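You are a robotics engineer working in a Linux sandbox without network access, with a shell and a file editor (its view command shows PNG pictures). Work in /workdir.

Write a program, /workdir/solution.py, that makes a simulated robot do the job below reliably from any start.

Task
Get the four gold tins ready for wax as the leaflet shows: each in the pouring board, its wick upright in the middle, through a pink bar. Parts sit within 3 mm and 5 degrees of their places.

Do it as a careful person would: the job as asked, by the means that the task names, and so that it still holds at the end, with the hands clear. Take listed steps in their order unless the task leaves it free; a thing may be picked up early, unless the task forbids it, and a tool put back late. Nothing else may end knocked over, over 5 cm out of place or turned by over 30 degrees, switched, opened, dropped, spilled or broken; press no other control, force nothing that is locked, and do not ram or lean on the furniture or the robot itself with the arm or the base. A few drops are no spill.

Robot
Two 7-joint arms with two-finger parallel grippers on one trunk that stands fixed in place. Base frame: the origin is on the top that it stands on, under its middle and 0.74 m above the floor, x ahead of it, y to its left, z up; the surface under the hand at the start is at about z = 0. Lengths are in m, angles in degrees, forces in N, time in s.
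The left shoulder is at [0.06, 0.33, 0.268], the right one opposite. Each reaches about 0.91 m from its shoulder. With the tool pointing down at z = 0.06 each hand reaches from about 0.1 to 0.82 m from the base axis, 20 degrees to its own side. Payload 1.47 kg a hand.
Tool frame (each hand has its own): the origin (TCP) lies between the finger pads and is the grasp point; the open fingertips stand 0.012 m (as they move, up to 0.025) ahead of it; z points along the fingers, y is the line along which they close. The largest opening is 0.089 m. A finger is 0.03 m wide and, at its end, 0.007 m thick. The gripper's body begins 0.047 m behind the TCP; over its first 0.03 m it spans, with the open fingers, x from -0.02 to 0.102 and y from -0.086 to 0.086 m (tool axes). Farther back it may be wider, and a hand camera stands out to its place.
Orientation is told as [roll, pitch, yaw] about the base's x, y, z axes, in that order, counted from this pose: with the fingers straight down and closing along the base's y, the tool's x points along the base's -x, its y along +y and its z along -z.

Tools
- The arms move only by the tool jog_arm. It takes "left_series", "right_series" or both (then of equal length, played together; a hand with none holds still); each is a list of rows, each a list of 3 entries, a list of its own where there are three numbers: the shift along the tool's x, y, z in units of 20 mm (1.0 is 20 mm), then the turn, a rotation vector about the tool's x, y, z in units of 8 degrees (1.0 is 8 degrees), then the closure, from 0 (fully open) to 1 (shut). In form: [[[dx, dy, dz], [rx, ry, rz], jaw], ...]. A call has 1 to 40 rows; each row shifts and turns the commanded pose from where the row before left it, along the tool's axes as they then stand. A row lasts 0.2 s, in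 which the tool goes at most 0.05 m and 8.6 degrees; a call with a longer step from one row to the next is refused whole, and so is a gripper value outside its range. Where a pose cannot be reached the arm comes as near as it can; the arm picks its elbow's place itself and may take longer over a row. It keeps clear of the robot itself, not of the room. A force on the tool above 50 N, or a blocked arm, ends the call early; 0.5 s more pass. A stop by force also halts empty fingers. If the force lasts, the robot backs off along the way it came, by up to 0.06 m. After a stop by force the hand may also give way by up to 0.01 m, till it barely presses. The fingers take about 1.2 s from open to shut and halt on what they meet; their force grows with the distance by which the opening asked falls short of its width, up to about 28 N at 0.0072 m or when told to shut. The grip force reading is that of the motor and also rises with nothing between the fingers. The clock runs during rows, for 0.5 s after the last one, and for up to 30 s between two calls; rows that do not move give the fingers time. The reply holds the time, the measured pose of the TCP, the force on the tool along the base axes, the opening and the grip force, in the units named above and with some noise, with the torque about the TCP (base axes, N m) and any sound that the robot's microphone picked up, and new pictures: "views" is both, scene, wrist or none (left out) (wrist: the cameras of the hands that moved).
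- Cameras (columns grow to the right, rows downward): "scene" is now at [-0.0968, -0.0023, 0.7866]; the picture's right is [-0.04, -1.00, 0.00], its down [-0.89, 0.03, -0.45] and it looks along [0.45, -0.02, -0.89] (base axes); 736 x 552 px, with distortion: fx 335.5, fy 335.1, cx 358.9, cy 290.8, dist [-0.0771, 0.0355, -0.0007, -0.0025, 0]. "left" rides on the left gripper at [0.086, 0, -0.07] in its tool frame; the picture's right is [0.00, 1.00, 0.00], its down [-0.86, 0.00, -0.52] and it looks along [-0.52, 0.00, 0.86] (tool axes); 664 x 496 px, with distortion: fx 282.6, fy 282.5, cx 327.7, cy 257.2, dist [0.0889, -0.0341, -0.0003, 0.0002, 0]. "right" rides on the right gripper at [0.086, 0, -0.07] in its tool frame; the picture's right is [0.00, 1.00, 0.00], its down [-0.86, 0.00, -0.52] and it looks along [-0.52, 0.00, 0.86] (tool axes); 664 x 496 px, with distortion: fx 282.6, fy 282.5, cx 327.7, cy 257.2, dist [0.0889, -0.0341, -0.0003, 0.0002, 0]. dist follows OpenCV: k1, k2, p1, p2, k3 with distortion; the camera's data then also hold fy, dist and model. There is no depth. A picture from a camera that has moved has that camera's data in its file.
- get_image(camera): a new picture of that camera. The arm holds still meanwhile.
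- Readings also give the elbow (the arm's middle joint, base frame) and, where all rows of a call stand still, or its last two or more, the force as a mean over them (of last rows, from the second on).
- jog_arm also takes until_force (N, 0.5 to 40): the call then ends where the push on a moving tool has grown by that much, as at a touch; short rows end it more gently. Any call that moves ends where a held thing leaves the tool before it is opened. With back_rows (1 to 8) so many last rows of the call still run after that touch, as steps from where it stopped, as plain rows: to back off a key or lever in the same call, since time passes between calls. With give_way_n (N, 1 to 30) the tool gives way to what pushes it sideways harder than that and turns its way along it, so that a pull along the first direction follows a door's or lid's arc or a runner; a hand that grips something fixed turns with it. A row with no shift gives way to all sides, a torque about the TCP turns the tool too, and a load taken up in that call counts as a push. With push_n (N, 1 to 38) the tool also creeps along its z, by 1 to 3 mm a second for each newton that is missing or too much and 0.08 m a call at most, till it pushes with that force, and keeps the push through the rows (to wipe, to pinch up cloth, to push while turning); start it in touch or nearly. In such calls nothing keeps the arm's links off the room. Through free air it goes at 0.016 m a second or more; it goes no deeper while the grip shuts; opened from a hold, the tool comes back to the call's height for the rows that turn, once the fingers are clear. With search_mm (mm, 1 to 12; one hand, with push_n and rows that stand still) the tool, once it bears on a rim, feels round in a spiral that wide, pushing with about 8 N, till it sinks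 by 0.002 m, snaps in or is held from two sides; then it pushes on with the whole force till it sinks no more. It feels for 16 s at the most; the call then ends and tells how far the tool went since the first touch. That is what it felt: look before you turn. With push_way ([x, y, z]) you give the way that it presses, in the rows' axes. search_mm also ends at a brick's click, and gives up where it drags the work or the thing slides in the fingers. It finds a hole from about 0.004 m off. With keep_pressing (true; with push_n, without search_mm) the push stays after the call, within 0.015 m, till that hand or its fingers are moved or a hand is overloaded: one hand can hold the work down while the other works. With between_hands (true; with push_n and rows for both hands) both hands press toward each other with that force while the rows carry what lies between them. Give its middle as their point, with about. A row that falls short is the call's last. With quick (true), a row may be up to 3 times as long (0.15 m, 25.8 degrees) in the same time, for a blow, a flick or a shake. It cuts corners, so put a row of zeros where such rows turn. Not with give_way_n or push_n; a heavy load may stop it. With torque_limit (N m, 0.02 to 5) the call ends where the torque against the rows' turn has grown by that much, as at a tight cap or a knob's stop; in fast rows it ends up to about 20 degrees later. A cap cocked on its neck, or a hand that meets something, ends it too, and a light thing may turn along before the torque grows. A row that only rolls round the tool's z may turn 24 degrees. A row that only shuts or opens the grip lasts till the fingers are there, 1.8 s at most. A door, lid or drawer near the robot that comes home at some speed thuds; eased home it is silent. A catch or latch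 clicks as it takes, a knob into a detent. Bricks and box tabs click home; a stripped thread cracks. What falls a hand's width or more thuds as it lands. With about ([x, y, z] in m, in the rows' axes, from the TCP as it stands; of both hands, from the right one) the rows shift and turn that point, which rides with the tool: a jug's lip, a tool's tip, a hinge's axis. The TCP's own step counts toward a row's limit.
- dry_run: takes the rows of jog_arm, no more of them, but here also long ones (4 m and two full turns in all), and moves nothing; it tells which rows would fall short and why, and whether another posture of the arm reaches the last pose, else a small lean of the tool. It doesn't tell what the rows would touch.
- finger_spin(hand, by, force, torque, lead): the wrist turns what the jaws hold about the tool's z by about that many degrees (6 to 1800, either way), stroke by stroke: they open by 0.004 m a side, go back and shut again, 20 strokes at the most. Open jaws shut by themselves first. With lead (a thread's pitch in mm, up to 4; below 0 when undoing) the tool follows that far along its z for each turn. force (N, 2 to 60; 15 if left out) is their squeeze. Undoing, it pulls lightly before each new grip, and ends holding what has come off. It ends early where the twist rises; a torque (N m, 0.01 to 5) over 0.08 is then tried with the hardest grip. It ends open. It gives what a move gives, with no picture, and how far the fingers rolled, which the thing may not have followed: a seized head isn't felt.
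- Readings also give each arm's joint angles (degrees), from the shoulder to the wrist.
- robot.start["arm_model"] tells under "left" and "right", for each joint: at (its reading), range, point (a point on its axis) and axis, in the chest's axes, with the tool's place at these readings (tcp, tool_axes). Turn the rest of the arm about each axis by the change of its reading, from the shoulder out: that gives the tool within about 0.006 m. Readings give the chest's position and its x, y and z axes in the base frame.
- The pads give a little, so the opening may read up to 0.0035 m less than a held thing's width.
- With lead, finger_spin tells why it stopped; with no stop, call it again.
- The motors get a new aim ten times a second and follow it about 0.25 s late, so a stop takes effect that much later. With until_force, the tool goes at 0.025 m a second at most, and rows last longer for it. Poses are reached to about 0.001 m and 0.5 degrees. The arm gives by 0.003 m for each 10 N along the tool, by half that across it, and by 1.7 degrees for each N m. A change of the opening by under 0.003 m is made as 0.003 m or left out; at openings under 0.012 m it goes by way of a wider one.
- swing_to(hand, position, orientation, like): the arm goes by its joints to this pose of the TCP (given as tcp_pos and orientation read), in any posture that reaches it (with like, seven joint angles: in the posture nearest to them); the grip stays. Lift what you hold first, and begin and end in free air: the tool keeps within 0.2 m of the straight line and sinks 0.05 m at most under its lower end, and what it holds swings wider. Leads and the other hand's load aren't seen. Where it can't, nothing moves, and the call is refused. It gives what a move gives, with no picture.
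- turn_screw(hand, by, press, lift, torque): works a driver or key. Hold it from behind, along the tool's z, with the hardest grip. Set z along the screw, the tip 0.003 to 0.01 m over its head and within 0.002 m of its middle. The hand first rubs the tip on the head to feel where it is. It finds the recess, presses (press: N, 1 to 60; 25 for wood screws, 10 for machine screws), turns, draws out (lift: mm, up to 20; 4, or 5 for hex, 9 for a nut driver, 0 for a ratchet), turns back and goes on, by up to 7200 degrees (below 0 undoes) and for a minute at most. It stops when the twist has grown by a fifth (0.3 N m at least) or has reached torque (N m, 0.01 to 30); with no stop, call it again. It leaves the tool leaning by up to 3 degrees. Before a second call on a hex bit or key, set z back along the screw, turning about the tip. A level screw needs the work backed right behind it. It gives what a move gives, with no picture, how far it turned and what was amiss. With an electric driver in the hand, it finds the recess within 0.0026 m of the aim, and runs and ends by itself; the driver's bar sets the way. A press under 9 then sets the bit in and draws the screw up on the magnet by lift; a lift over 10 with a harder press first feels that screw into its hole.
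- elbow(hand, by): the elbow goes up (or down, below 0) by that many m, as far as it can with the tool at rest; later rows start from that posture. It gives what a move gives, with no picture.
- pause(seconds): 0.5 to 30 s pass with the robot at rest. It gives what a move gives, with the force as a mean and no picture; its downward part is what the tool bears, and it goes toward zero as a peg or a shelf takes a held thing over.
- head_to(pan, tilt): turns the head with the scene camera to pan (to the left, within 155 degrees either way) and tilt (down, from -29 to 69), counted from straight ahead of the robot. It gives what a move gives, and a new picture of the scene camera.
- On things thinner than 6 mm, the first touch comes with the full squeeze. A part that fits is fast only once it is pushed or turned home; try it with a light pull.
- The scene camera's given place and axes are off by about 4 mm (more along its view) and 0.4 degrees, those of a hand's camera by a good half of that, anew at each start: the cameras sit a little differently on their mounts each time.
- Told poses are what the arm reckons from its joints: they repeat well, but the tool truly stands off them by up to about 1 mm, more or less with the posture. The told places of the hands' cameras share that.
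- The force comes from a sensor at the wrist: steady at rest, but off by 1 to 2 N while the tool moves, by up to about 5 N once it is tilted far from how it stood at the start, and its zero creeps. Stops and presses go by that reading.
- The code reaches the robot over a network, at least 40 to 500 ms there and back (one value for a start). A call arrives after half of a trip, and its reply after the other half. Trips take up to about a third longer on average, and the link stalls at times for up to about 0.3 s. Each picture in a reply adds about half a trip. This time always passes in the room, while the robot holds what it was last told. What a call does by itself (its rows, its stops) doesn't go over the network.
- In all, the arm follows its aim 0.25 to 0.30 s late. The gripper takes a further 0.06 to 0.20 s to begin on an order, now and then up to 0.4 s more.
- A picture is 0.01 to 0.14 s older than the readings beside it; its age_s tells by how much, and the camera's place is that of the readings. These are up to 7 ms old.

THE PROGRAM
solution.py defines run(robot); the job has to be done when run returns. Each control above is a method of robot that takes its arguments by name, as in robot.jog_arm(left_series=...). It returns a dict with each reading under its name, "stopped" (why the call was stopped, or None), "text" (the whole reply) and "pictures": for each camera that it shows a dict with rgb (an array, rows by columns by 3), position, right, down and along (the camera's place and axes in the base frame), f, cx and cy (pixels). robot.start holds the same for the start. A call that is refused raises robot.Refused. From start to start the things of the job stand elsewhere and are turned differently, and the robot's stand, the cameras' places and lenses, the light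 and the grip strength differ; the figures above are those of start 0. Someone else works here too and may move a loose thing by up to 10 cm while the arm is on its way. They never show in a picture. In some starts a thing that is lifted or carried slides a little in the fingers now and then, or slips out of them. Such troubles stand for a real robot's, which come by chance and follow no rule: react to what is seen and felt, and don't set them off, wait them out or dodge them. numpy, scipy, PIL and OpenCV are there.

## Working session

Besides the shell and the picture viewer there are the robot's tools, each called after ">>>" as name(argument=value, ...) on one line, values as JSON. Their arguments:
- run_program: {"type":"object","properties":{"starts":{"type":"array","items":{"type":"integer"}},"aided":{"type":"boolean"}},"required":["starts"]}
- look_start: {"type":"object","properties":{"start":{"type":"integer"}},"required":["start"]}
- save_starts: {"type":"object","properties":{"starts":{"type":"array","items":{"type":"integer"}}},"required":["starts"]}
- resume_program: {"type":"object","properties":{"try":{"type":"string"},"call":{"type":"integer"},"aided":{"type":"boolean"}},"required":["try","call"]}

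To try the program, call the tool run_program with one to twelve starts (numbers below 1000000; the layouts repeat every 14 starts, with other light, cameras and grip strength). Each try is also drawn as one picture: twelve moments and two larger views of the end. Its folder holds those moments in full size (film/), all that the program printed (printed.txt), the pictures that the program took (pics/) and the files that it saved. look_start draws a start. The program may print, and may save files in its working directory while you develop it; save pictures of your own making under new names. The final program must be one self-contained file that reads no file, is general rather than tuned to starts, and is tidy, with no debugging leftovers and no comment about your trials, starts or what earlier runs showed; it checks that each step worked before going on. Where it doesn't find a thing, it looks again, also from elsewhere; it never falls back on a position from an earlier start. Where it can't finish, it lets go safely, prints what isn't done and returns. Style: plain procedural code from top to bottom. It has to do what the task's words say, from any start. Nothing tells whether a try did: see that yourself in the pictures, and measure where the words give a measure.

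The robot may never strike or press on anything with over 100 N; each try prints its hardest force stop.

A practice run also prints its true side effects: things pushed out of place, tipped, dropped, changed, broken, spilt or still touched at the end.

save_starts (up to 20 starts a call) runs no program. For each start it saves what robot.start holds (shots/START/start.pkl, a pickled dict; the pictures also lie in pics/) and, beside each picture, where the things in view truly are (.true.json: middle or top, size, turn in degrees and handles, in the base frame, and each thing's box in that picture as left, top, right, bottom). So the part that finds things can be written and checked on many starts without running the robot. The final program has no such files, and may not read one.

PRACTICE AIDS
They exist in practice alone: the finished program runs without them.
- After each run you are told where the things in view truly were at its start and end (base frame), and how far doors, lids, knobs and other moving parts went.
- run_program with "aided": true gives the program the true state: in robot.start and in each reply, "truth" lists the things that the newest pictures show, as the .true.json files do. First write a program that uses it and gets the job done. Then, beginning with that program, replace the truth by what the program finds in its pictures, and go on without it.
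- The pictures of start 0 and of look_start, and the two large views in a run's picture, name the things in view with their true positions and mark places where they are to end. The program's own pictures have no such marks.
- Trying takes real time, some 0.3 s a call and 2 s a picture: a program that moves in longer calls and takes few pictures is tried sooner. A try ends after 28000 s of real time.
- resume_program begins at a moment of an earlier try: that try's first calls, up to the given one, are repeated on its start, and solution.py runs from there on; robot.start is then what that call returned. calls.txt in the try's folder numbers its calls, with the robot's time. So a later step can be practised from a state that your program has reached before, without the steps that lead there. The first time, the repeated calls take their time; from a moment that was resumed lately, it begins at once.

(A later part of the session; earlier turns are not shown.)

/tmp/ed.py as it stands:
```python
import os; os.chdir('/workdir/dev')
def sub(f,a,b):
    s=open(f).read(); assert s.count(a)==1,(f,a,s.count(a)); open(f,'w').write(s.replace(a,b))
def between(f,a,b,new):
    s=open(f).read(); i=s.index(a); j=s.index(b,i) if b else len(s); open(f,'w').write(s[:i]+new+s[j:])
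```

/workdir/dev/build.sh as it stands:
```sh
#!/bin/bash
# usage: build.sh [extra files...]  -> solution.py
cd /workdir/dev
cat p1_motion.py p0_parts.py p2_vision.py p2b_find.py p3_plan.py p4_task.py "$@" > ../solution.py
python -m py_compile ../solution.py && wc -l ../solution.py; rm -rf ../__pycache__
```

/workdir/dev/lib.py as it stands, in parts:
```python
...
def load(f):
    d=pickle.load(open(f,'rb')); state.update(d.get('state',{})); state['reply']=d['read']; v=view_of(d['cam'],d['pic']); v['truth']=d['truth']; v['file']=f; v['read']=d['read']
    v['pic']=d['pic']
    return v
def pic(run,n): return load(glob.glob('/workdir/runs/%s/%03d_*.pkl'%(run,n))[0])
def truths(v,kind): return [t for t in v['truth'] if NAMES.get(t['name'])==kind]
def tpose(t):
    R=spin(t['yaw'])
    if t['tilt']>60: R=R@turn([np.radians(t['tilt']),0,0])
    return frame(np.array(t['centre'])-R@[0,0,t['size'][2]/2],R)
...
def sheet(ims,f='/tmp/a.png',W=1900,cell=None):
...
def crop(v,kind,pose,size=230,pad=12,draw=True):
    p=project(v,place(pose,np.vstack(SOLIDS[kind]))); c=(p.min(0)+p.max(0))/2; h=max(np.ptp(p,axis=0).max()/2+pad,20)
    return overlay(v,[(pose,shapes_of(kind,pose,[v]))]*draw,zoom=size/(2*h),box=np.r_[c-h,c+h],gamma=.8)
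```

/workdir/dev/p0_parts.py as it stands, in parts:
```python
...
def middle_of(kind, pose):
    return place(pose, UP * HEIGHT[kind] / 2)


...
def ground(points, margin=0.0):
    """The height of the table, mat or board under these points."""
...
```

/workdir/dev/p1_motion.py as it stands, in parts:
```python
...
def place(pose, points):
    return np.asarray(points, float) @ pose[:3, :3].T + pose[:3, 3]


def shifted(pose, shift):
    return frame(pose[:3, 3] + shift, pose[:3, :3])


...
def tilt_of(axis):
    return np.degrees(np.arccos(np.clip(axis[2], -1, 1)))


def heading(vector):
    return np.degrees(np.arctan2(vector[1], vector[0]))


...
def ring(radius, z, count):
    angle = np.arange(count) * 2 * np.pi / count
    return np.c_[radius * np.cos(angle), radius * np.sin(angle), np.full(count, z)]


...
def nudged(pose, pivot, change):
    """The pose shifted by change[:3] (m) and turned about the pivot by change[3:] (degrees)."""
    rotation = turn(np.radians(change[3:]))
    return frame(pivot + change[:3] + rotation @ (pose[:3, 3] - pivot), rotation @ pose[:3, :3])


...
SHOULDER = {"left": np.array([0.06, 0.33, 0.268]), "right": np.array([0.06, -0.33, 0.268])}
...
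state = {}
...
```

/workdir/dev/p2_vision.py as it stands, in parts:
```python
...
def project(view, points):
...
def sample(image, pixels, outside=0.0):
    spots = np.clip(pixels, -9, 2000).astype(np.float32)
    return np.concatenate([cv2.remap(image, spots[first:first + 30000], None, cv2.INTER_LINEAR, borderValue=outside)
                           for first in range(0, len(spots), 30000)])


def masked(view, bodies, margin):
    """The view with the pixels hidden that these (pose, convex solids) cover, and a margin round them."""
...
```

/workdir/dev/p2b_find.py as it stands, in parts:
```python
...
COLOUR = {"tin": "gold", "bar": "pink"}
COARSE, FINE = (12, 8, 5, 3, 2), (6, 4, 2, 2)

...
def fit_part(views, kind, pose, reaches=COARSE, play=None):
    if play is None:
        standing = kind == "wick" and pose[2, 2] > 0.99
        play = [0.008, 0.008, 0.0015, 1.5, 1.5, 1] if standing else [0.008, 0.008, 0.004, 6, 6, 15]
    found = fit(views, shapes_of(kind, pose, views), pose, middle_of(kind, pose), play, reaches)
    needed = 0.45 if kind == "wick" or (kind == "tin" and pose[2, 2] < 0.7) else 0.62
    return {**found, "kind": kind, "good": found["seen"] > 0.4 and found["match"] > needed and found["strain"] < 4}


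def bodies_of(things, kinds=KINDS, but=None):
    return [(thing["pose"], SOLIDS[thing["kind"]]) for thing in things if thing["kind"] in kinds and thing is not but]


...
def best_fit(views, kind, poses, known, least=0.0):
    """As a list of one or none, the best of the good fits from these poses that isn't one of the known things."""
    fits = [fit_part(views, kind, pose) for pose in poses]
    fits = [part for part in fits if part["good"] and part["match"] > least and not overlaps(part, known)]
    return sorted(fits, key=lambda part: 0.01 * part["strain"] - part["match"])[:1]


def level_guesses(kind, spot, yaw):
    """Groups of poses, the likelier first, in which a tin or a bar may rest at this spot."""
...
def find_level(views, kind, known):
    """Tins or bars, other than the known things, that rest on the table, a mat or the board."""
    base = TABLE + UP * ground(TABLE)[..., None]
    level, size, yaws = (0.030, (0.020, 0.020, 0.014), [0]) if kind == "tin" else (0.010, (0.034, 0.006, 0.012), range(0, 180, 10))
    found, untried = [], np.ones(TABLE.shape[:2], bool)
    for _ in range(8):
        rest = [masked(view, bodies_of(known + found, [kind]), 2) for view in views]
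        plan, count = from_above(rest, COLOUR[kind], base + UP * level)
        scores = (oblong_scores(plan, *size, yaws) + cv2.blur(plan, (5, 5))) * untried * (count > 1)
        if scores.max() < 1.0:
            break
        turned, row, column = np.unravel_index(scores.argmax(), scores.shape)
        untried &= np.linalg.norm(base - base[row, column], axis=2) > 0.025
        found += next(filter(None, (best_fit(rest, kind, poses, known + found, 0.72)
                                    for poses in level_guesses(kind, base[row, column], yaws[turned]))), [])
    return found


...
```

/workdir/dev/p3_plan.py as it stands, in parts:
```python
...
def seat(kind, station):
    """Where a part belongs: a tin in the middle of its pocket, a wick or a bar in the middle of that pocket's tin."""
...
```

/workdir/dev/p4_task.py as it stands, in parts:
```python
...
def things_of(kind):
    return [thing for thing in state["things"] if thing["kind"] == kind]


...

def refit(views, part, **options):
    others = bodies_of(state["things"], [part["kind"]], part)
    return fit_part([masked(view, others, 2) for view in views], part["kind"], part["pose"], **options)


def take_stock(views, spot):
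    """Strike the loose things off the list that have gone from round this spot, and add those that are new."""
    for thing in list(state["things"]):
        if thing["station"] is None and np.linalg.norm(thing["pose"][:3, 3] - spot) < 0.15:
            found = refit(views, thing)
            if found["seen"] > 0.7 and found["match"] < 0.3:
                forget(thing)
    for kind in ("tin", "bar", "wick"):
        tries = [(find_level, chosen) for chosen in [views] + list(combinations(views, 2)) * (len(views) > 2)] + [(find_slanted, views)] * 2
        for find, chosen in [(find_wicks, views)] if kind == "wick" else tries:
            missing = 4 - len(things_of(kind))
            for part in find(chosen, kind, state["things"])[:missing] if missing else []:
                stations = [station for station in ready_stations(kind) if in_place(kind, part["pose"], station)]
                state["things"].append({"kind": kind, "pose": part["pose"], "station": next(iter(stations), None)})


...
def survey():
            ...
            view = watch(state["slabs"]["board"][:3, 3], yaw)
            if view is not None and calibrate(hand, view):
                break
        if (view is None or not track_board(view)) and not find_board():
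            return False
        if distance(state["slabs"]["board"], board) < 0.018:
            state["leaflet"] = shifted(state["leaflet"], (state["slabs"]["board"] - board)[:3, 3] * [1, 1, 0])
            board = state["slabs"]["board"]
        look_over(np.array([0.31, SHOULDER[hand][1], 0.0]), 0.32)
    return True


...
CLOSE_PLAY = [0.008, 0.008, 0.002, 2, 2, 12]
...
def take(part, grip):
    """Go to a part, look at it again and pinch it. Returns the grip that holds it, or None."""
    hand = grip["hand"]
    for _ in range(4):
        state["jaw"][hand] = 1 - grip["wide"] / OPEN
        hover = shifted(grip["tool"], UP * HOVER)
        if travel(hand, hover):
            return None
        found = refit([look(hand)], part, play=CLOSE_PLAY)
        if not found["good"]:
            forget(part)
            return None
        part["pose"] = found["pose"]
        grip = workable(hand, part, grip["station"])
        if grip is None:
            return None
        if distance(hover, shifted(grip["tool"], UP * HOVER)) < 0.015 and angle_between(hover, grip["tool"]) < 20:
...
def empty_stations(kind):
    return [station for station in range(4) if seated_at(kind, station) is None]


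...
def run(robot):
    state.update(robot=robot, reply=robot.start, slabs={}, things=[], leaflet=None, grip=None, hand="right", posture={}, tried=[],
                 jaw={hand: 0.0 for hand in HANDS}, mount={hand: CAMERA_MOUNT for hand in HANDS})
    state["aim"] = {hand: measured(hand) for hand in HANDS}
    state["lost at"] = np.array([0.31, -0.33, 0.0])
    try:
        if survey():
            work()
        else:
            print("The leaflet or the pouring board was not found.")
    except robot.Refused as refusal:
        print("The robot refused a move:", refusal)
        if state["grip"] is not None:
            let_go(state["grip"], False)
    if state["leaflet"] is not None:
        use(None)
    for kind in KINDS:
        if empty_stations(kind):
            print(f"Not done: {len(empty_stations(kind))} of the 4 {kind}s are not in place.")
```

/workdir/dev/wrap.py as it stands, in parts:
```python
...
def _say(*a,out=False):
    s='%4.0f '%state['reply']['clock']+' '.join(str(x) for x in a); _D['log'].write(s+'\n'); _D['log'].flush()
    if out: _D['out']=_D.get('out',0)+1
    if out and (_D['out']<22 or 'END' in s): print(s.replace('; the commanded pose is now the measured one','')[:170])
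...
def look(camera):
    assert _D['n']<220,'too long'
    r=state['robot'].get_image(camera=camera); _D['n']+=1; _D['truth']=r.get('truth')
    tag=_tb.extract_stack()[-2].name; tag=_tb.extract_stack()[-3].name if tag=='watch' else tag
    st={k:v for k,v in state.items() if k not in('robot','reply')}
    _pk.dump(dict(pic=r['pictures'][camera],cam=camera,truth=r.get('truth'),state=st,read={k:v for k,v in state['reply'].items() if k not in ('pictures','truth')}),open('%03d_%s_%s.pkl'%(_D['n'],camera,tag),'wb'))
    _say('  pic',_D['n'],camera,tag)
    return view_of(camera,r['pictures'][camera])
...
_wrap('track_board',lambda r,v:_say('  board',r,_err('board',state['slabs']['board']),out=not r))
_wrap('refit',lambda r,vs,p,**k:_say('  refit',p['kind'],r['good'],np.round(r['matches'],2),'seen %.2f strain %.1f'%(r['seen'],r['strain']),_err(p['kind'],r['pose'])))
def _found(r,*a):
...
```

View /tmp/a.png

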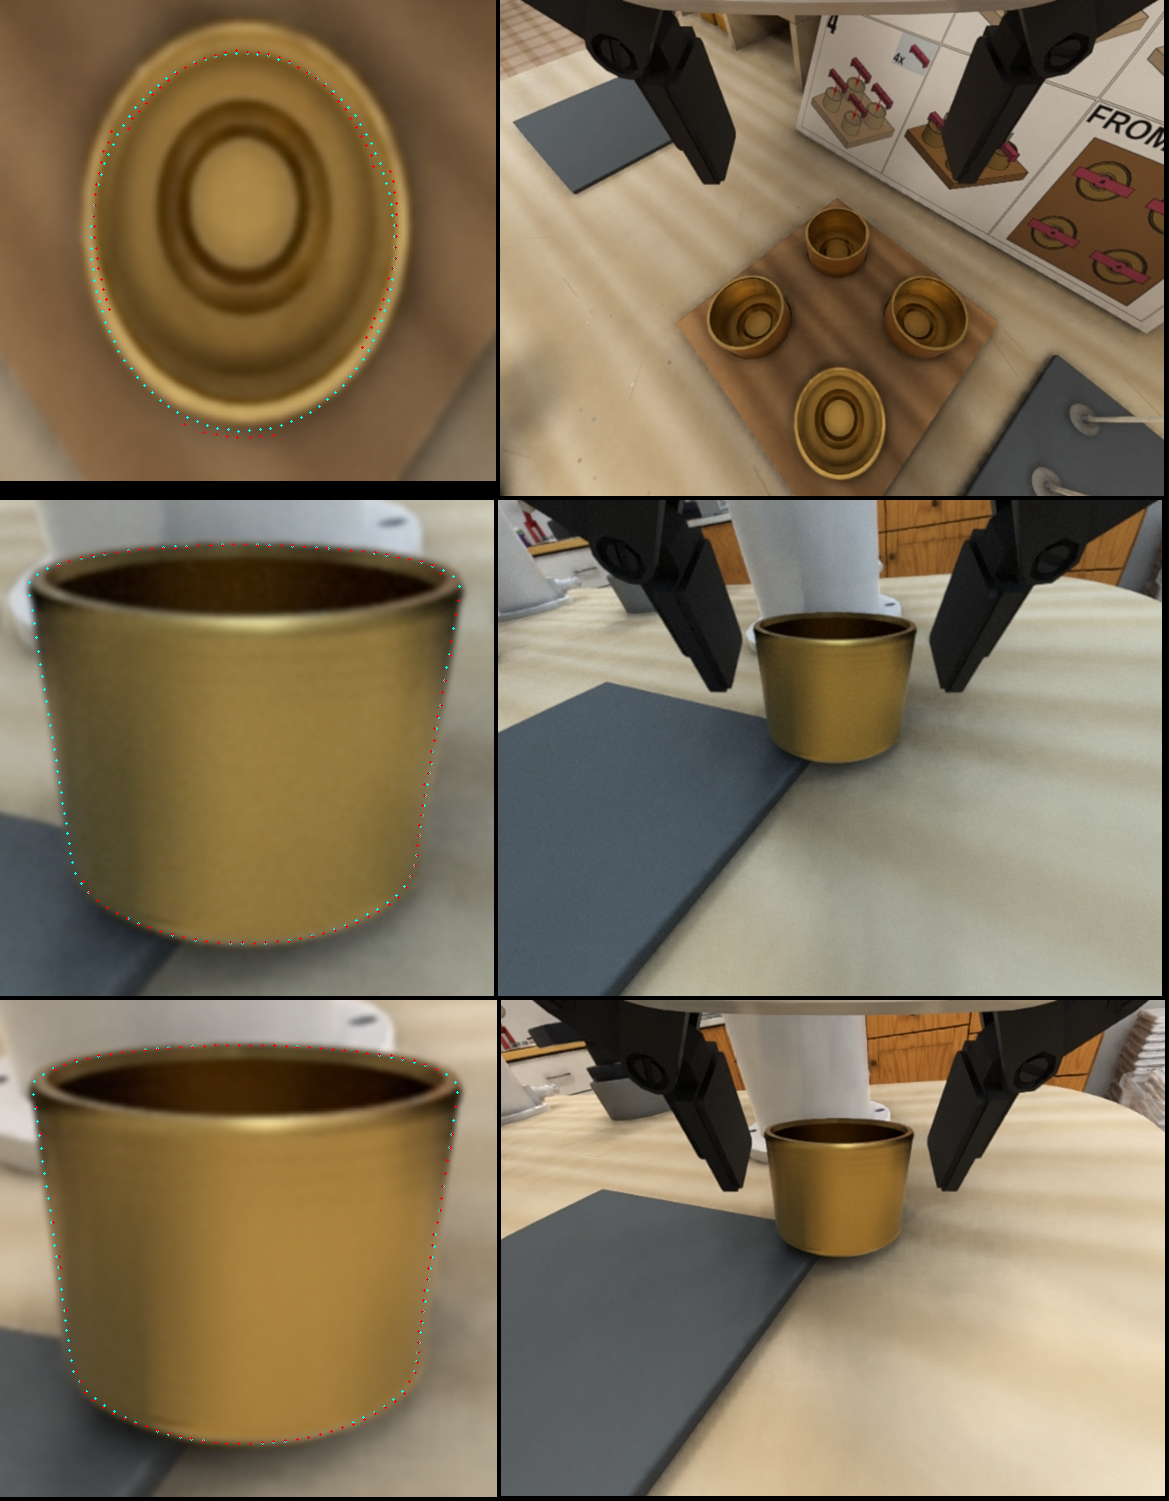

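```bash
cd /workdir/dev; cat > /tmp/t3.py <<'E'
exec(open('/workdir/dev/lib.py').read())
for run in sorted(glob.glob('/workdir/runs/014*')):
    run=run.split('/')[-1]
    fs=sorted(glob.glob('/workdir/runs/%s/*_inspect.pkl'%run))[:2]
    vs=[load(f) for f in fs]; out=[]
    for st in empty_stations('tin'):
        p=dict(kind='tin',pose=seat('tin',st))
        for w in ([vs[0]],[vs[1]],vs):
            f=refit(w,p,play=[0.005,0.005,0.003,2.5,2.5,6]); out.append('%.2f/%.1f'%(f['match'],f['strain']))
    print(run,out)
E
python /tmp/t3.py
```

```text
014_start28 ['0.16/0.5', '0.35/0.6', '0.19/1.2', '0.15/0.5', '0.30/0.6', '0.18/0.5', '0.46/0.7', '0.37/1.1', '0.41/1.0']
014_start29 ['0.92/2.3', '0.26/0.9', '0.53/1.6', '0.17/1.0', '0.27/0.8', '0.18/1.0', '0.52/1.3', '0.60/1.4', '0.36/1.4']
014_start30 ['0.25/0.4', '0.27/0.4', '0.23/0.7', '0.30/1.1', '0.27/1.1', '0.25/1.3', '0.04/1.1', '0.58/0.9', '0.30/1.0']
014_start31 ['0.93/2.7', '0.18/1.0', '0.16/1.1', '0.22/0.6', '0.29/1.2', '0.20/1.3', '0.10/0.7', '0.66/1.1', '0.55/1.0']
014_start35 ['0.19/0.7', '0.30/0.8', '0.27/1.4', '0.28/0.8', '0.16/0.8', '0.19/0.8', '0.25/1.0', '0.59/1.1', '0.39/1.1']
014_start36 ['0.87/2.2', '0.00/0.0', '0.87/2.2', '0.13/2.5', '0.15/0.2', '0.16/2.5', '0.05/0.8', '0.63/1.0', '0.33/1.1']
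014_start40 ['0.91/3.1', '0.12/0.2', '0.12/1.0', '0.22/1.4', '0.21/0.4', '0.22/1.0', '0.58/1.2', '0.29/1.2', '0.30/1.3']
```

```bash
cd /workdir/dev; cat > /tmp/t4.py <<'E'
exec(open('/workdir/dev/lib.py').read())
pts=ring(0.02,0.03,12)
for run in sorted(glob.glob('/workdir/runs/01[04]*')+glob.glob('/workdir/runs/008*')):
    T=[];E=[]
    for f in sorted(glob.glob(run+'/*.pkl'))[1:45]:
        v=load(f)
        if not v['truth'] or 'board' not in state['slabs']: continue
        def g(pose):
            px=project(v,place(pose,pts)); c=sample(v['hidden'],px[None],1.0)[0]==0
            return sample(v['gold'],px[None])[0][c].mean() if c.mean()>.7 else None
        for t in truths(v,'tin'):
            x=g(tpose(t))
            if x is not None and np.linalg.norm(t['centre']-v['pose'][:3,3])<.42: T.append(x)
        for st in range(4):
            if all(np.linalg.norm(np.subtract(t['centre'],seat('tin',st)[:3,3])[:2])>.06 for t in truths(v,'tin')):
                x=g(shifted(seat('tin',st),[0,0,-.02]))
                if x is not None and 'aim' not in f and 'take' not in f: E.append(x)
    print(run[-11:],np.percentile(T,[0,5,50]),np.percentile(E,[50,95,100]))
E
python /tmp/t4.py
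```

```text
008_start15 [0.55 0.81 0.96] [0.   0.   0.01]
008_start16 [0.83 0.88 1.  ] [0.   0.01 0.03]
008_start17 [0.5  0.68 0.96] [0.   0.08 0.09]
008_start18 [0.74 0.85 0.99] [0.   0.01 0.02]
008_start19 [0.76 0.85 1.  ] [0.   0.06 0.06]
010_start20 [0.78 0.9  0.99] [0.   0.02 0.03]
010_start21 [0.66 0.92 1.  ] [0.   0.01 0.25]
010_start26 [0.69 0.82 0.98] [0. 0. 0.]
014_start28 [0.75 0.78 0.99] [0.   0.   0.01]
014_start29 [0.68 0.89 0.99] [0.   0.01 0.02]
014_start30 [0.75 0.83 1.  ] [0.   0.04 0.04]
014_start31 [0.75 0.82 0.99] [0. 0. 0.]
014_start35 [0.73 0.81 0.98] [0.   0.01 0.02]
014_start36 [0.74 0.79 0.95] [0. 0. 0.]
014_start40 [0.66 0.75 0.96] [0. 0. 0.]
```

```bash
cd /workdir/dev; python - <<'E'
exec(open('/tmp/ed.py').read())
between('p2b_find.py','''    needed = 0.45 if kind''','def bodies_of','''    good = found["seen"] > 0.4 and found["match"] > NEEDED_MATCH[kind] and found["strain"] < 4
    if kind == "tin":
        inside = place(found["pose"], ring(0.02, 0.03, 12))[None]
        good = good and max(sample(view["gold"], project(view, inside)).mean() for view in views) > 0.35
    return {**found, "kind": kind, "good": good}


''')
sub('p2b_find.py','''COARSE, FINE =''','''NEEDED_MATCH = {"tin": 0.5, "wick": 0.45, "bar": 0.62}
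COARSE, FINE =''')
sub('p2b_find.py','''known + found, 0.72)
''','''known + found, 0.72 * (kind == "bar"))
''')
between('p4_task.py','def refit(','def take_stock','''def refit(views, part, rolls=(0,), **options):
    """A new fit of a known part: the best one, of those that start with it rolled by so many degrees."""
    kind, middle = part["kind"], middle_of(part["kind"], part["pose"])
    views = [masked(view, bodies_of(state["things"], [kind], part), 2) for view in views]
    poses = [nudged(part["pose"], middle, np.r_[0, 0, 0, roll * part["pose"][:3, 0]]) for roll in rolls]
    return max((fit_part(views, kind, pose, **options) for pose in poses), key=lambda found: found["match"])


''')
sub('p4_task.py','''found = refit([look(hand)], part, play=CLOSE_PLAY)''','''found = refit([look(hand)], part, (0, 90, 180, 270) if part["kind"] == "bar" else (0,), play=CLOSE_PLAY)''')
sub('p4_task.py','''SHOULDER[hand][1], 0.0]), 0.32)
    return True''','''SHOULDER[hand][1], 0.0]), 0.32)
    state["lost at"] = np.array([0.31, SHOULDER["left" if len(things_of("tin")) < 4 else "right"][1], 0.0])
    return True''')
sub('p4_task.py','''    state["lost at"] = np.array([0.31, -0.33, 0.0])
''','')
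sub('wrap.py',"lambda r,vs,p,**k:_say('  refit'","lambda r,vs,p,*a,**k:_say('  refit'")
E
cat > /tmp/t5.py <<'E'
exec(open('/workdir/dev/lib.py').read())
M=[]
for f in sorted(glob.glob('/workdir/runs/01[04]*/*_right_take.pkl')):
    v=load(f); tool=v['tool']
    bars=[t for t in things_of('bar') if t['station'] is None and np.linalg.norm((t['pose']-tool)[:2,3])<.05]
    if not bars or len(things_of('wick'))<4 or any(t['station'] is None for t in things_of('wick')): continue
    p=bars[0]
    if tool[2,3]-p['pose'][2,3]<.05: continue
    m=[refit([v],p,(r,),play=CLOSE_PLAY) for r in (0,90,180,270)]; ms=np.array([x['match'] for x in m]); b=m[ms.argmax()]
    t=min(truths(v,'bar'),key=lambda t:np.linalg.norm(t['centre']-p['pose'][:3,3]))
    M.append(np.sort(ms)[-1]-np.sort(ms)[-2])
    if ms.argmax() or M[-1]<.15 or abs(tilt_of(b['pose'][:3,2])-t['tilt'])>10: print(f[14:],ms,'tilt %.0f true %.0f'%(tilt_of(b['pose'][:3,2]),t['tilt']))
print(len(M),np.percentile(M,[0,10,50]))
E
python /tmp/t5.py
```

```text
010_start20/062_right_take.pkl [0.13 0.14 0.13 0.15] tilt 90 true 0
010_start20/077_right_take.pkl [0.89 0.53 0.81 0.52] tilt 7 true 7
010_start20/084_right_take.pkl [0.4  0.49 0.46 0.44] tilt 89 true 135
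010_start20/135_right_take.pkl [0.96 0.45 0.91 0.51] tilt 180 true 180
010_start20/138_right_take.pkl [0.81 0.45 0.64 0.45] tilt 108 true 90
010_start20/141_right_take.pkl [0.81 0.7  0.71 0.7 ] tilt 15 true 0
010_start21/068_right_take.pkl [0.91 0.51 0.79 0.49] tilt 54 true 54
010_start26/075_right_take.pkl [0.86 0.49 0.92 0.49] tilt 0 true 180
010_start26/078_right_take.pkl [0.9  0.54 0.72 0.48] tilt 104 true 90
010_start26/081_right_take.pkl [0.81 0.69 0.72 0.7 ] tilt 15 true 0
010_start26/085_right_take.pkl [0.79 0.79 0.55 0.48] tilt 165 true 90
010_start26/088_right_take.pkl [0.43 0.61 0.43 0.67] tilt 74 true 90
014_start28/044_right_take.pkl [0.9  0.53 0.82 0.51] tilt 5 true 5
014_start28/056_right_take.pkl [0.92 0.68 0.63 0.85] tilt 6 true 5
014_start29/055_right_take.pkl [0.67 0.83 0.93 0.58] tilt 1 true 0
014_start31/058_right_take.pkl [0.96 0.48 0.92 0.48] tilt 179 true 180
014_start31/069_right_take.pkl [0.92 0.71 0.66 0.85] tilt 3 true 0
014_start35/051_right_take.pkl [0.89 0.48 0.76 0.48] tilt 5 true 5
014_start36/056_right_take.pkl [0.88 0.71 0.69 0.88] tilt 85 true 0
014_start40/083_right_take.pkl [0.91 0.51 0.8  0.52] tilt 1 true 0
58 [0.01 0.05 0.21]
```

```bash
cd /workdir/dev; cat > /tmp/t6.py <<'E'
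exec(open('/workdir/dev/lib.py').read())
M=[];ims=[]
for run in sorted(glob.glob('/workdir/runs/01[04]*')+glob.glob('/workdir/runs/009*')):
    run=run.split('/')[-1]
    vs=[pic(run,n) for n in (3,4,5)]; pic(run,6)
    for p in things_of('bar'):
        t=min([t for v in vs for t in truths(v,'bar')],key=lambda t:np.linalg.norm(t['centre']-p['pose'][:3,3]))
        c=middle_of('bar',p['pose']); spot=np.r_[c[:2],ground(c)]; yaw=heading(p['pose'][:3,0])
        w=[masked(v,bodies_of(state['things'],['bar'],p),2) for v in vs]
        m=[fit_part(w,'bar',q) for q in level_guesses('bar',spot,yaw)[0]]; ms=np.array([x['match'] for x in m])
        ok=np.array([abs(tilt_of(x['pose'][:3,2])-t['tilt'])<20 for x in m]); d=ms[ok].max()-ms[~ok].max(); M.append(d)
        if d<.1:
            print(run,t['centre'],t['tilt'],ms,np.array([x['strain'] for x in m]))
            if d<.03: ims+=[crop(v,'bar',m[k]['pose'],size=300) for k in (0,2) for v in vs]
print(len(M),np.percentile(M,[0,10,50])); sheet(ims[:18],W=1850)
E
python /tmp/t6.py
```

```text
009_start20 [0.358, -0.35, 0.014] 0 [0.87 0.67 0.78 0.58] [0.46 1.95 1.76 1.12]
009_start21 [0.414, -0.419, 0.011] 5 [0.87 0.76 0.83 0.7 ] [0.6  1.66 1.34 1.77]
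009_start21 [0.252, -0.4, 0.014] 0 [0.91 0.7  0.82 0.66] [0.19 2.59 1.14 1.72]
009_start26 [0.302, -0.35, 0.014] 0 [0.81 0.55 0.72 0.58] [1.17 0.84 1.13 0.61]
009_start26 [0.35, -0.328, 0.014] 0 [0.9  0.57 0.8  0.55] [0.43 0.75 1.25 0.06]
010_start21 [0.414, -0.419, 0.011] 5 [0.88 0.76 0.83 0.7 ] [0.7  1.62 1.33 1.66]
010_start21 [0.252, -0.4, 0.014] 0 [0.91 0.68 0.82 0.66] [0.29 2.53 1.   1.56]
010_start26 [0.35, -0.328, 0.014] 0 [0.88 0.58 0.78 0.54] [0.53 1.32 1.72 0.38]
010_start26 [0.302, -0.35, 0.014] 0 [0.81 0.52 0.72 0.58] [1.01 0.91 1.1  0.53]
014_start28 [0.405, -0.368, 0.011] 5 [0.91 0.62 0.83 0.63] [0.7  2.39 1.88 2.44]
014_start28 [0.308, -0.4, 0.014] 0 [0.9  0.52 0.81 0.57] [0.63 1.02 1.39 0.61]
014_start29 [0.394, -0.401, 0.011] 5 [0.82 0.58 0.75 0.54] [0.65 1.64 1.45 0.6 ]
014_start29 [0.313, -0.342, 0.014] 0 [0.75 0.44 0.66 0.55] [0.31 0.81 1.43 0.95]
014_start29 [0.254, -0.353, 0.014] 0 [0.74 0.56 0.68 0.59] [0.16 1.31 1.21 1.19]
014_start29 [0.19, -0.322, 0.014] 0 [0.72 0.59 0.69 0.64] [0.39 0.69 0.79 0.58]
014_start30 [0.241, -0.365, 0.014] 0 [0.86 0.54 0.77 0.6 ] [0.33 0.94 1.26 0.68]
014_start30 [0.431, -0.429, 0.011] 5 [0.88 0.5  0.8  0.53] [0.69 1.72 0.7  1.52]
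014_start31 [0.361, -0.355, 0.014] 0 [0.91 0.62 0.82 0.56] [0.78 1.51 2.06 1.  ]
014_start31 [0.312, -0.33, 0.014] 0 [0.91 0.55 0.82 0.6 ] [0.73 2.5  1.97 0.71]
014_start35 [0.414, -0.419, 0.011] 5 [0.84 0.7  0.79 0.68] [0.94 1.51 1.54 1.49]
014_start35 [0.308, -0.4, 0.014] 0 [0.86 0.51 0.77 0.56] [0.62 1.55 1.85 0.83]
014_start35 [0.252, -0.4, 0.014] 0 [0.86 0.65 0.76 0.63] [0.44 2.28 1.78 0.87]
014_start36 [0.302, -0.35, 0.014] 0 [0.86 0.54 0.78 0.58] [0.31 0.85 1.26 0.63]
014_start40 [0.302, -0.35, 0.014] 0 [0.77 0.49 0.68 0.53] [0.33 0.92 1.44 0.62]
52 [0.03 0.07 0.1 ]
```

View /tmp/a.png

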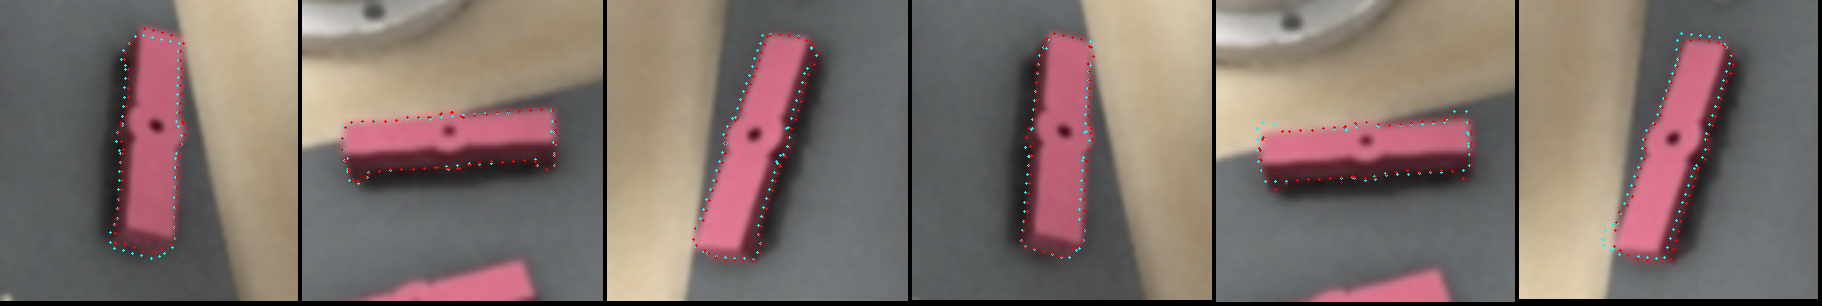

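```bash
cd /workdir/dev; python - <<'E'
exec(open('/tmp/ed.py').read())
sub('p2b_find.py','0.01 * part["strain"]','0.04 * part["strain"]')
sub('p2b_find.py','0.72 * (kind == "bar")','0.7 * (kind == "bar")')
between('p4_task.py','def refit(','def take_stock','''def refit(views, part, rolls=(), **options):
    """A new fit of a known part, rolled about its length by one of these angles if that fits clearly better."""
    kind, pose = part["kind"], part["pose"]
    views = [masked(view, bodies_of(state["things"], [kind], part), 2) for view in views]
    fits = [fit_part(views, kind, nudged(pose, middle_of(kind, pose), np.r_[0, 0, 0, roll * pose[:3, 0]]), **options)
            for roll in (0, *rolls)]
    best = max(fits, key=lambda found: found["match"])
    return best if best["match"] > fits[0]["match"] + 0.12 else fits[0]


''')
sub('p4_task.py','''(0, 90, 180, 270) if part["kind"] == "bar" else (0,)''','''(90, 180, 270) * (part["kind"] == "bar")''')
E
./build.sh wrap.py; cat ../runs/014_start29/printed.txt | head -3; head -5 ../runs/014_start29/calls.txt | cut -c1-200
```

```text
1518 ../solution.py
 200   stop right stopped in row 7 (right hand): the held thing left the tool [-56.0, -147.9, -3.0] [0.4, -0.2, 0.7]
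 200 bring wick False [-56.0, -147.9, 55.0] 0.0
 221 SEARCH 11 -> 12 pics 31 33 wick None at [274.7, -211.3, 36.4] tilt 0.6 err [-0.3, 0.7, -0.6] truetilt 0
1 6.3 s jog_arm
2 9.2 s jog_arm
3 9.4 s get_image
4 10.8 s dry_run
5 17.2 s jog_arm
```

>>> run_program(starts=[32,33,34,37,38,39,41], aided=true)

```text
start 32: the program ran to its end; ended at 439 s after 264 calls; force stops 0; side effects: none; picture: runs/015_start32/film.png
truly, at the start (base frame, m): pouring board middle [0.335, -0.106, 0.011], turned -89.0 degrees; gold tin middle [0.261, 0.353, 0.027], turned 95.0 degrees; waxed wick middle [0.246, -0.303, 0.043], turned -90.0 degrees; gold tin middle [0.408, 0.35, 0.027], turned -28.0 degrees; waxed wick middle [0.302, -0.303, 0.043], turned -90.0 degrees; wick bar middle [0.302, -0.4, 0.014], turned -90.0 degrees; gold tin middle [0.28, 0.245, 0.027], turned 100.0 degrees; waxed wick middle [0.358, -0.303, 0.043], turned -90.0 degrees; wick bar middle [0.358, -0.4, 0.014], turned -90.0 degrees; gold tin middle [0.382, 0.243, 0.027], turned -86.0 degrees; waxed wick middle [0.414, -0.303, 0.043], turned -90.0 degrees; wick bar middle [0.444, -0.39, 0.011], turned 164.0 degrees; wick leaflet middle [0.576, -0.082, 0.133], turned -92.0 degrees; wick board middle [0.33, -0.365, 0.003], turned -90.0 degrees; kraft card bundle middle [0.65, -0.46, 0.017], turned -88.0 degrees
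truly, at the end (base frame, m): pouring board middle [0.335, -0.106, 0.011], turned -89.0 degrees; gold tin middle [0.288, -0.059, 0.033], turned 37.0 degrees; waxed wick middle [0.289, -0.154, 0.053], turned -59.0 degrees; wick bar middle [0.288, -0.154, 0.056], turned -89.0 degrees; gold tin middle [0.384, -0.058, 0.033], turned -86.0 degrees; waxed wick middle [0.288, -0.059, 0.053], turned -44.0 degrees; wick bar middle [0.288, -0.059, 0.056], turned -90.0 degrees; gold tin middle [0.288, -0.155, 0.033], turned 56.0 degrees; waxed wick middle [0.384, -0.058, 0.053], turned -67.0 degrees; wick bar middle [0.385, -0.057, 0.056], turned -89.0 degrees; gold tin middle [0.384, -0.153, 0.033], turned -130.0 degrees; waxed wick middle [0.385, -0.153, 0.053], turned -60.0 degrees; wick bar middle [0.386, -0.154, 0.056], turned 91.0 degrees
 299 take bar False 0.0883 pic 45
 316 SEARCH 11 -> 12 pics 47 49 bar None at [358.8, -335.0, 13.8] tilt 0.4 err [1.8, 1.0, -0.2] truetilt 0 dyaw -0.1
 439 END pics 66 min elbow 0.2271 cpu 24

start 33: the program ran to its end; ended at 427 s after 251 calls; force stops 0; side effects: none; picture: runs/015_start33/film.png
truly, at the start (base frame, m): pouring board middle [0.32, -0.091, 0.011], turned -93.0 degrees; gold tin middle [0.272, 0.394, 0.027], turned 136.0 degrees; waxed wick middle [0.256, -0.255, 0.043], turned -87.0 degrees; wick bar middle [0.233, -0.322, 0.011], turned 131.0 degrees; gold tin middle [0.386, 0.421, 0.026], turned 83.0 degrees; waxed wick middle [0.312, -0.252, 0.043], turned -87.0 degrees; wick bar middle [0.316, -0.349, 0.014], turned -87.0 degrees; gold tin middle [0.291, 0.239, 0.027], turned -172.0 degrees; waxed wick middle [0.368, -0.25, 0.043], turned -87.0 degrees; wick bar middle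 [0.372, -0.346, 0.014], turned -87.0 degrees; gold tin middle [0.399, 0.251, 0.027], turned -146.0 degrees; waxed wick middle [0.423, -0.247, 0.043], turned -87.0 degrees; wick bar middle [0.442, -0.404, 0.011], turned -26.0 degrees; wick leaflet middle [0.599, -0.097, 0.133], turned -89.0 degrees; wick board middle [0.342, -0.313, 0.003], turned -87.0 degrees; kraft card bundle middle [0.65, -0.41, 0.017], turned -88.0 degrees
truly, at the end (base frame, m): pouring board middle [0.32, -0.091, 0.011], turned -93.0 degrees; gold tin middle [0.37, -0.045, 0.033], turned 73.0 degrees; waxed wick middle [0.368, -0.14, 0.053], turned -75.0 degrees; wick bar middle [0.371, -0.045, 0.056], turned 87.0 degrees; gold tin middle [0.275, -0.041, 0.033], turned 5.0 degrees; waxed wick middle [0.371, -0.045, 0.053], turned -58.0 degrees; wick bar middle [0.275, -0.041, 0.056], turned -93.0 degrees; gold tin middle [0.367, -0.141, 0.033], turned 156.0 degrees; waxed wick middle [0.276, -0.041, 0.053], turned -56.0 degrees; wick bar middle [0.368, -0.14, 0.056], turned -93.0 degrees; gold tin middle [0.271, -0.136, 0.033], turned 151.0 degrees; waxed wick middle [0.272, -0.136, 0.053], turned -61.0 degrees; wick bar middle [0.271, -0.135, 0.056], turned 86.0 degrees
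 426   stop right fell short [-1.5, 0.9, 4.4] [0.2, 0.0, 0.3]
 427 END pics 61 min elbow 0.4398 cpu 23

start 34: the program ran to its end; ended at 434 s after 277 calls; force stops 0; side effects: none; picture: runs/015_start34/film.png
truly, at the start (base frame, m): pouring board middle [0.335, -0.08, 0.011], turned -87.0 degrees; gold tin middle [0.274, 0.41, 0.027], turned 145.0 degrees; waxed wick middle [0.246, -0.253, 0.043], turned -90.0 degrees; wick bar middle [0.205, -0.386, 0.011], turned -163.0 degrees; gold tin middle [0.406, 0.396, 0.027], turned 126.0 degrees; waxed wick middle [0.302, -0.253, 0.043], turned -90.0 degrees; wick bar middle [0.295, -0.322, 0.014], turned -67.0 degrees; gold tin middle [0.266, 0.307, 0.027], turned -106.0 degrees; waxed wick middle [0.358, -0.253, 0.043], turned -90.0 degrees; wick bar middle [0.358, -0.35, 0.014], turned -90.0 degrees; gold tin middle [0.388, 0.266, 0.027], turned 138.0 degrees; waxed wick middle [0.414, -0.253, 0.043], turned -90.0 degrees; wick bar middle [0.369, -0.48, 0.008], turned -42.0 degrees; wick leaflet middle [0.596, -0.035, 0.133], turned -90.0 degrees; wick board middle [0.33, -0.315, 0.003], turned -90.0 degrees; kraft card bundle middle [0.65, -0.41, 0.017], turned -88.0 degrees
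truly, at the end (base frame, m): pouring board middle [0.335, -0.083, 0.011], turned -85.0 degrees; gold tin middle [0.284, -0.04, 0.033], turned 72.0 degrees; waxed wick middle [0.291, -0.136, 0.053], turned -71.0 degrees; wick bar middle [0.388, -0.126, 0.056], turned -86.0 degrees; gold tin middle [0.38, -0.032, 0.033], turned 75.0 degrees; waxed wick middle [0.285, -0.04, 0.053], turned -60.0 degrees; wick bar middle [0.381, -0.031, 0.056], turned -85.0 degrees; gold tin middle [0.291, -0.135, 0.033], turned 175.0 degrees; waxed wick middle [0.381, -0.032, 0.053], turned -48.0 degrees; wick bar middle [0.285, -0.04, 0.056], turned -85.0 degrees; gold tin middle [0.387, -0.126, 0.033], turned 96.0 degrees; waxed wick middle [0.387, -0.126, 0.053], turned -64.0 degrees; wick bar middle [0.291, -0.135, 0.056], turned -85.0 degrees
 100   stop left stopped in row 20 (left hand): the held thing left the tool [-6.2, 129.8, -32.6] [-0.3, 0.4, -0.3]
 100 bring tin False [-6.2, 129.8, 25.4] 0.0477
 119 SEARCH 11 -> 12 pics 18 20 tin None at [282.1, 54.4, 19.9] tilt 0.7 err [0.1, 0.4, -1.1] truetilt 0
 434 END pics 68 min elbow 0.2782 cpu 25

start 37: the program ran to its end; ended at 353 s after 245 calls; force stops 0; side effects: none; picture: runs/015_start37/film.png
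truly, at the start (base frame, m): pouring board middle [0.326, -0.084, 0.011], turned -93.0 degrees; gold tin middle [0.263, 0.412, 0.027], turned -148.0 degrees; waxed wick middle [0.246, -0.253, 0.043], turned -90.0 degrees; wick bar middle [0.195, -0.299, 0.008], turned -76.0 degrees; gold tin middle [0.428, 0.348, 0.026], turned -81.0 degrees; waxed wick middle [0.302, -0.253, 0.043], turned -90.0 degrees; wick bar middle [0.302, -0.35, 0.014], turned -90.0 degrees; gold tin middle [0.268, 0.232, 0.026], turned -161.0 degrees; waxed wick middle [0.358, -0.253, 0.043], turned -90.0 degrees; wick bar middle [0.358, -0.35, 0.014], turned -90.0 degrees; gold tin middle [0.399, 0.245, 0.027], turned -3.0 degrees; waxed wick middle [0.414, -0.253, 0.043], turned -90.0 degrees; wick bar middle [0.437, -0.437, 0.011], turned 88.0 degrees; wick leaflet middle [0.598, -0.072, 0.133], turned -84.0 degrees; wick board middle [0.33, -0.315, 0.003], turned -90.0 degrees
truly, at the end (base frame, m): pouring board middle [0.326, -0.084, 0.011], turned -93.0 degrees; gold tin middle [0.281, -0.033, 0.033], turned 133.0 degrees; waxed wick middle [0.373, -0.132, 0.053], turned -79.0 degrees; wick bar middle [0.377, -0.039, 0.056], turned -94.0 degrees; gold tin middle [0.375, -0.039, 0.033], turned -127.0 degrees; waxed wick middle [0.375, -0.039, 0.053], turned -56.0 degrees; wick bar middle [0.281, -0.032, 0.056], turned -92.0 degrees; gold tin middle [0.372, -0.133, 0.033], turned -177.0 degrees; waxed wick middle [0.281, -0.033, 0.053], turned -52.0 degrees; wick bar middle [0.374, -0.133, 0.056], turned -93.0 degrees; gold tin middle [0.277, -0.129, 0.033], turned -51.0 degrees; waxed wick middle [0.277, -0.128, 0.053], turned -67.0 degrees; wick bar middle [0.277, -0.129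, 0.056], turned 87.0 degrees
 353 END pics 60 min elbow 0.3941 cpu 23

start 38: the program ran to its end; ended at 418 s after 254 calls; force stops 0; side effects: none; picture: runs/015_start38/film.png
truly, at the start (base frame, m): pouring board middle [0.34, -0.154, 0.011], turned -112.0 degrees; gold tin middle [0.254, 0.322, 0.026], turned 35.0 degrees; waxed wick middle [0.253, -0.354, 0.043], turned -95.0 degrees; wick bar middle [0.212, -0.417, 0.011], turned -22.0 degrees; gold tin middle [0.374, 0.273, 0.027], turned -88.0 degrees; waxed wick middle [0.309, -0.358, 0.043], turned -95.0 degrees; wick bar middle [0.301, -0.455, 0.014], turned -95.0 degrees; gold tin middle [0.259, 0.226, 0.027], turned 58.0 degrees; waxed wick middle [0.364, -0.363, 0.043], turned -95.0 degrees; wick bar middle [0.356, -0.46, 0.014], turned -95.0 degrees; gold tin middle [0.432, 0.168, 0.026], turned 49.0 degrees; waxed wick middle [0.42, -0.368, 0.043], turned -95.0 degrees; wick bar middle [0.428, -0.47, 0.011], turned -35.0 degrees; wick leaflet middle [0.595, -0.157, 0.133], turned -92.0 degrees; wick board middle [0.331, -0.423, 0.003], turned -95.0 degrees; kraft card bundle middle [0.65, -0.51, 0.017], turned -88.0 degrees
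truly, at the end (base frame, m): pouring board middle [0.34, -0.153, 0.011], turned -112.0 degrees; gold tin middle [0.314, -0.09, 0.033], turned -28.0 degrees; waxed wick middle [0.366, -0.216, 0.053], turned -56.0 degrees; wick bar middle [0.403, -0.125, 0.056], turned 68.0 degrees; gold tin middle [0.278, -0.18, 0.033], turned -143.0 degrees; waxed wick middle [0.402, -0.126, 0.053], turned -55.0 degrees; wick bar middle [0.315, -0.09, 0.056], turned -111.0 degrees; gold tin middle [0.403, -0.126, 0.033], turned 41.0 degrees; waxed wick middle [0.315, -0.089, 0.053], turned -44.0 degrees; wick bar middle [0.367, -0.216, 0.056], turned -111.0 degrees; gold tin middle [0.366, -0.216, 0.033], turned 12.0 degrees; waxed wick middle [0.277, -0.18, 0.053], turned -62.0 degrees; wick bar middle [0.278, -0.18, 0.056], turned 68.0 degrees; wick board middle [0.331, -0.422, 0.003], turned -95.0 degrees
 299 MOVE right bar [211.4, -417.5, 9.5] tilt 5 -> 0 cost 16 w 17 lean 20/25
 417 END pics 62 min elbow 0.302 cpu 24

start 39: the program ran to its end; ended at 433 s after 244 calls; force stops 0; side effects: none; picture: runs/015_start39/film.png
truly, at the start (base frame, m): pouring board middle [0.272, -0.094, 0.011], turned -96.0 degrees; gold tin middle [0.234, 0.372, 0.026], turned 115.0 degrees; waxed wick middle [0.204, -0.303, 0.043], turned -88.0 degrees; gold tin middle [0.326, 0.319, 0.027], turned -90.0 degrees; waxed wick middle [0.26, -0.301, 0.043], turned -88.0 degrees; wick bar middle [0.263, -0.398, 0.014], turned -88.0 degrees; gold tin middle [0.234, 0.231, 0.027], turned -90.0 degrees; waxed wick middle [0.316, -0.3, 0.043], turned -88.0 degrees; wick bar middle [0.319, -0.397, 0.014], turned -88.0 degrees; gold tin middle [0.385, 0.227, 0.026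], turned 124.0 degrees; waxed wick middle [0.372, -0.298, 0.043], turned -88.0 degrees; wick bar middle [0.384, -0.493, 0.008], turned -90.0 degrees; wick leaflet middle [0.552, -0.082, 0.133], turned -89.0 degrees; wick board middle [0.29, -0.362, 0.003], turned -88.0 degrees; kraft card bundle middle [0.6, -0.46, 0.017], turned -88.0 degrees
truly, at the end (base frame, m): pouring board middle [0.272, -0.094, 0.011], turned -96.0 degrees; gold tin middle [0.229, -0.041, 0.033], turned 48.0 degrees; waxed wick middle [0.316, -0.147, 0.053], turned -66.0 degrees; wick bar middle [0.316, -0.147, 0.056], turned -96.0 degrees; gold tin middle [0.325, -0.053, 0.033], turned -142.0 degrees; waxed wick middle [0.326, -0.052, 0.053], turned -43.0 degrees; wick bar middle [0.326, -0.053, 0.056], turned -97.0 degrees; gold tin middle [0.315, -0.147, 0.033], turned -125.0 degrees; waxed wick middle [0.229, -0.041, 0.053], turned -33.0 degrees; wick bar middle [0.23, -0.041, 0.056], turned -96.0 degrees; gold tin middle [0.219, -0.136, 0.033], turned 63.0 degrees; waxed wick middle [0.22, -0.136, 0.053], turned -50.0 degrees; wick bar middle [0.22, -0.136, 0.056], turned 84.0 degrees
 433 END pics 60 min elbow 0.451 cpu 23

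start 41: the program ran to its end; ended at 393 s after 268 calls; force stops 0; side effects: none; picture: runs/015_start41/film.png
truly, at the start (base frame, m): pouring board middle [0.284, -0.123, 0.011], turned -104.0 degrees; gold tin middle [0.185, 0.379, 0.026], turned 67.0 degrees; waxed wick middle [0.196, -0.303, 0.043], turned -90.0 degrees; wick bar middle [0.153, -0.441, 0.011], turned -132.0 degrees; gold tin middle [0.318, 0.353, 0.027], turned 163.0 degrees; waxed wick middle [0.252, -0.303, 0.043], turned -90.0 degrees; wick bar middle [0.252, -0.4, 0.014], turned -90.0 degrees; gold tin middle [0.226, 0.244, 0.027], turned -78.0 degrees; waxed wick middle [0.308, -0.303, 0.043], turned -90.0 degrees; wick bar middle [0.308, -0.4, 0.014], turned -90.0 degrees; gold tin middle [0.374, 0.267, 0.026], turned 9.0 degrees; waxed wick middle [0.364, -0.303, 0.043], turned -90.0 degrees; wick bar middle [0.414, -0.361, 0.011], turned 14.0 degrees; wick leaflet middle [0.529, -0.114, 0.133], turned -89.0 degrees; wick board middle [0.28, -0.365, 0.003], turned -90.0 degrees
truly, at the end (base frame, m): pouring board middle [0.284, -0.123, 0.011], turned -104.0 degrees; gold tin middle [0.25, -0.065, 0.033], turned -35.0 degrees; waxed wick middle [0.228, -0.158, 0.053], turned -60.0 degrees; wick bar middle [0.229, -0.157, 0.056], turned -103.0 degrees; gold tin middle [0.343, -0.089, 0.033], turned 101.0 degrees; waxed wick middle [0.25, -0.065, 0.053], turned -46.0 degrees; wick bar middle [0.321, -0.182, 0.056], turned -105.0 degrees; gold tin middle [0.32, -0.181, 0.033], turned -108.0 degrees; waxed wick middle [0.344, -0.089, 0.053], turned -47.0 degrees; wick bar middle [0.25, -0.065, 0.056], turned -104.0 degrees; gold tin middle [0.227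, -0.157, 0.033], turned -63.0 degrees; waxed wick middle [0.32, -0.182, 0.053], turned -69.0 degrees; wick bar middle [0.344, -0.088, 0.056], turned 76.0 degrees; wick board middle [0.28, -0.365, 0.003], turned -90.0 degrees
 227   stop right stopped in row 6 (right hand): the held thing left the tool [29.1, -81.0, -12.1] [-0.2, -0.2, 0.2]
 227 bring wick False [29.1, -81.0, 45.9] 0.0
 242 SEARCH 11 -> 12 pics 38 40 wick None at [357.9, -285.1, 43.1] tilt 0.5 err [-0.1, -0.1, 0.1] truetilt 0
 288 MOVE right bar [412.9, -360.6, 12.2] tilt 5 -> 0 cost 18 w 17 lean 1/5
 393 END pics 66 min elbow 0.4429 cpu 26
```

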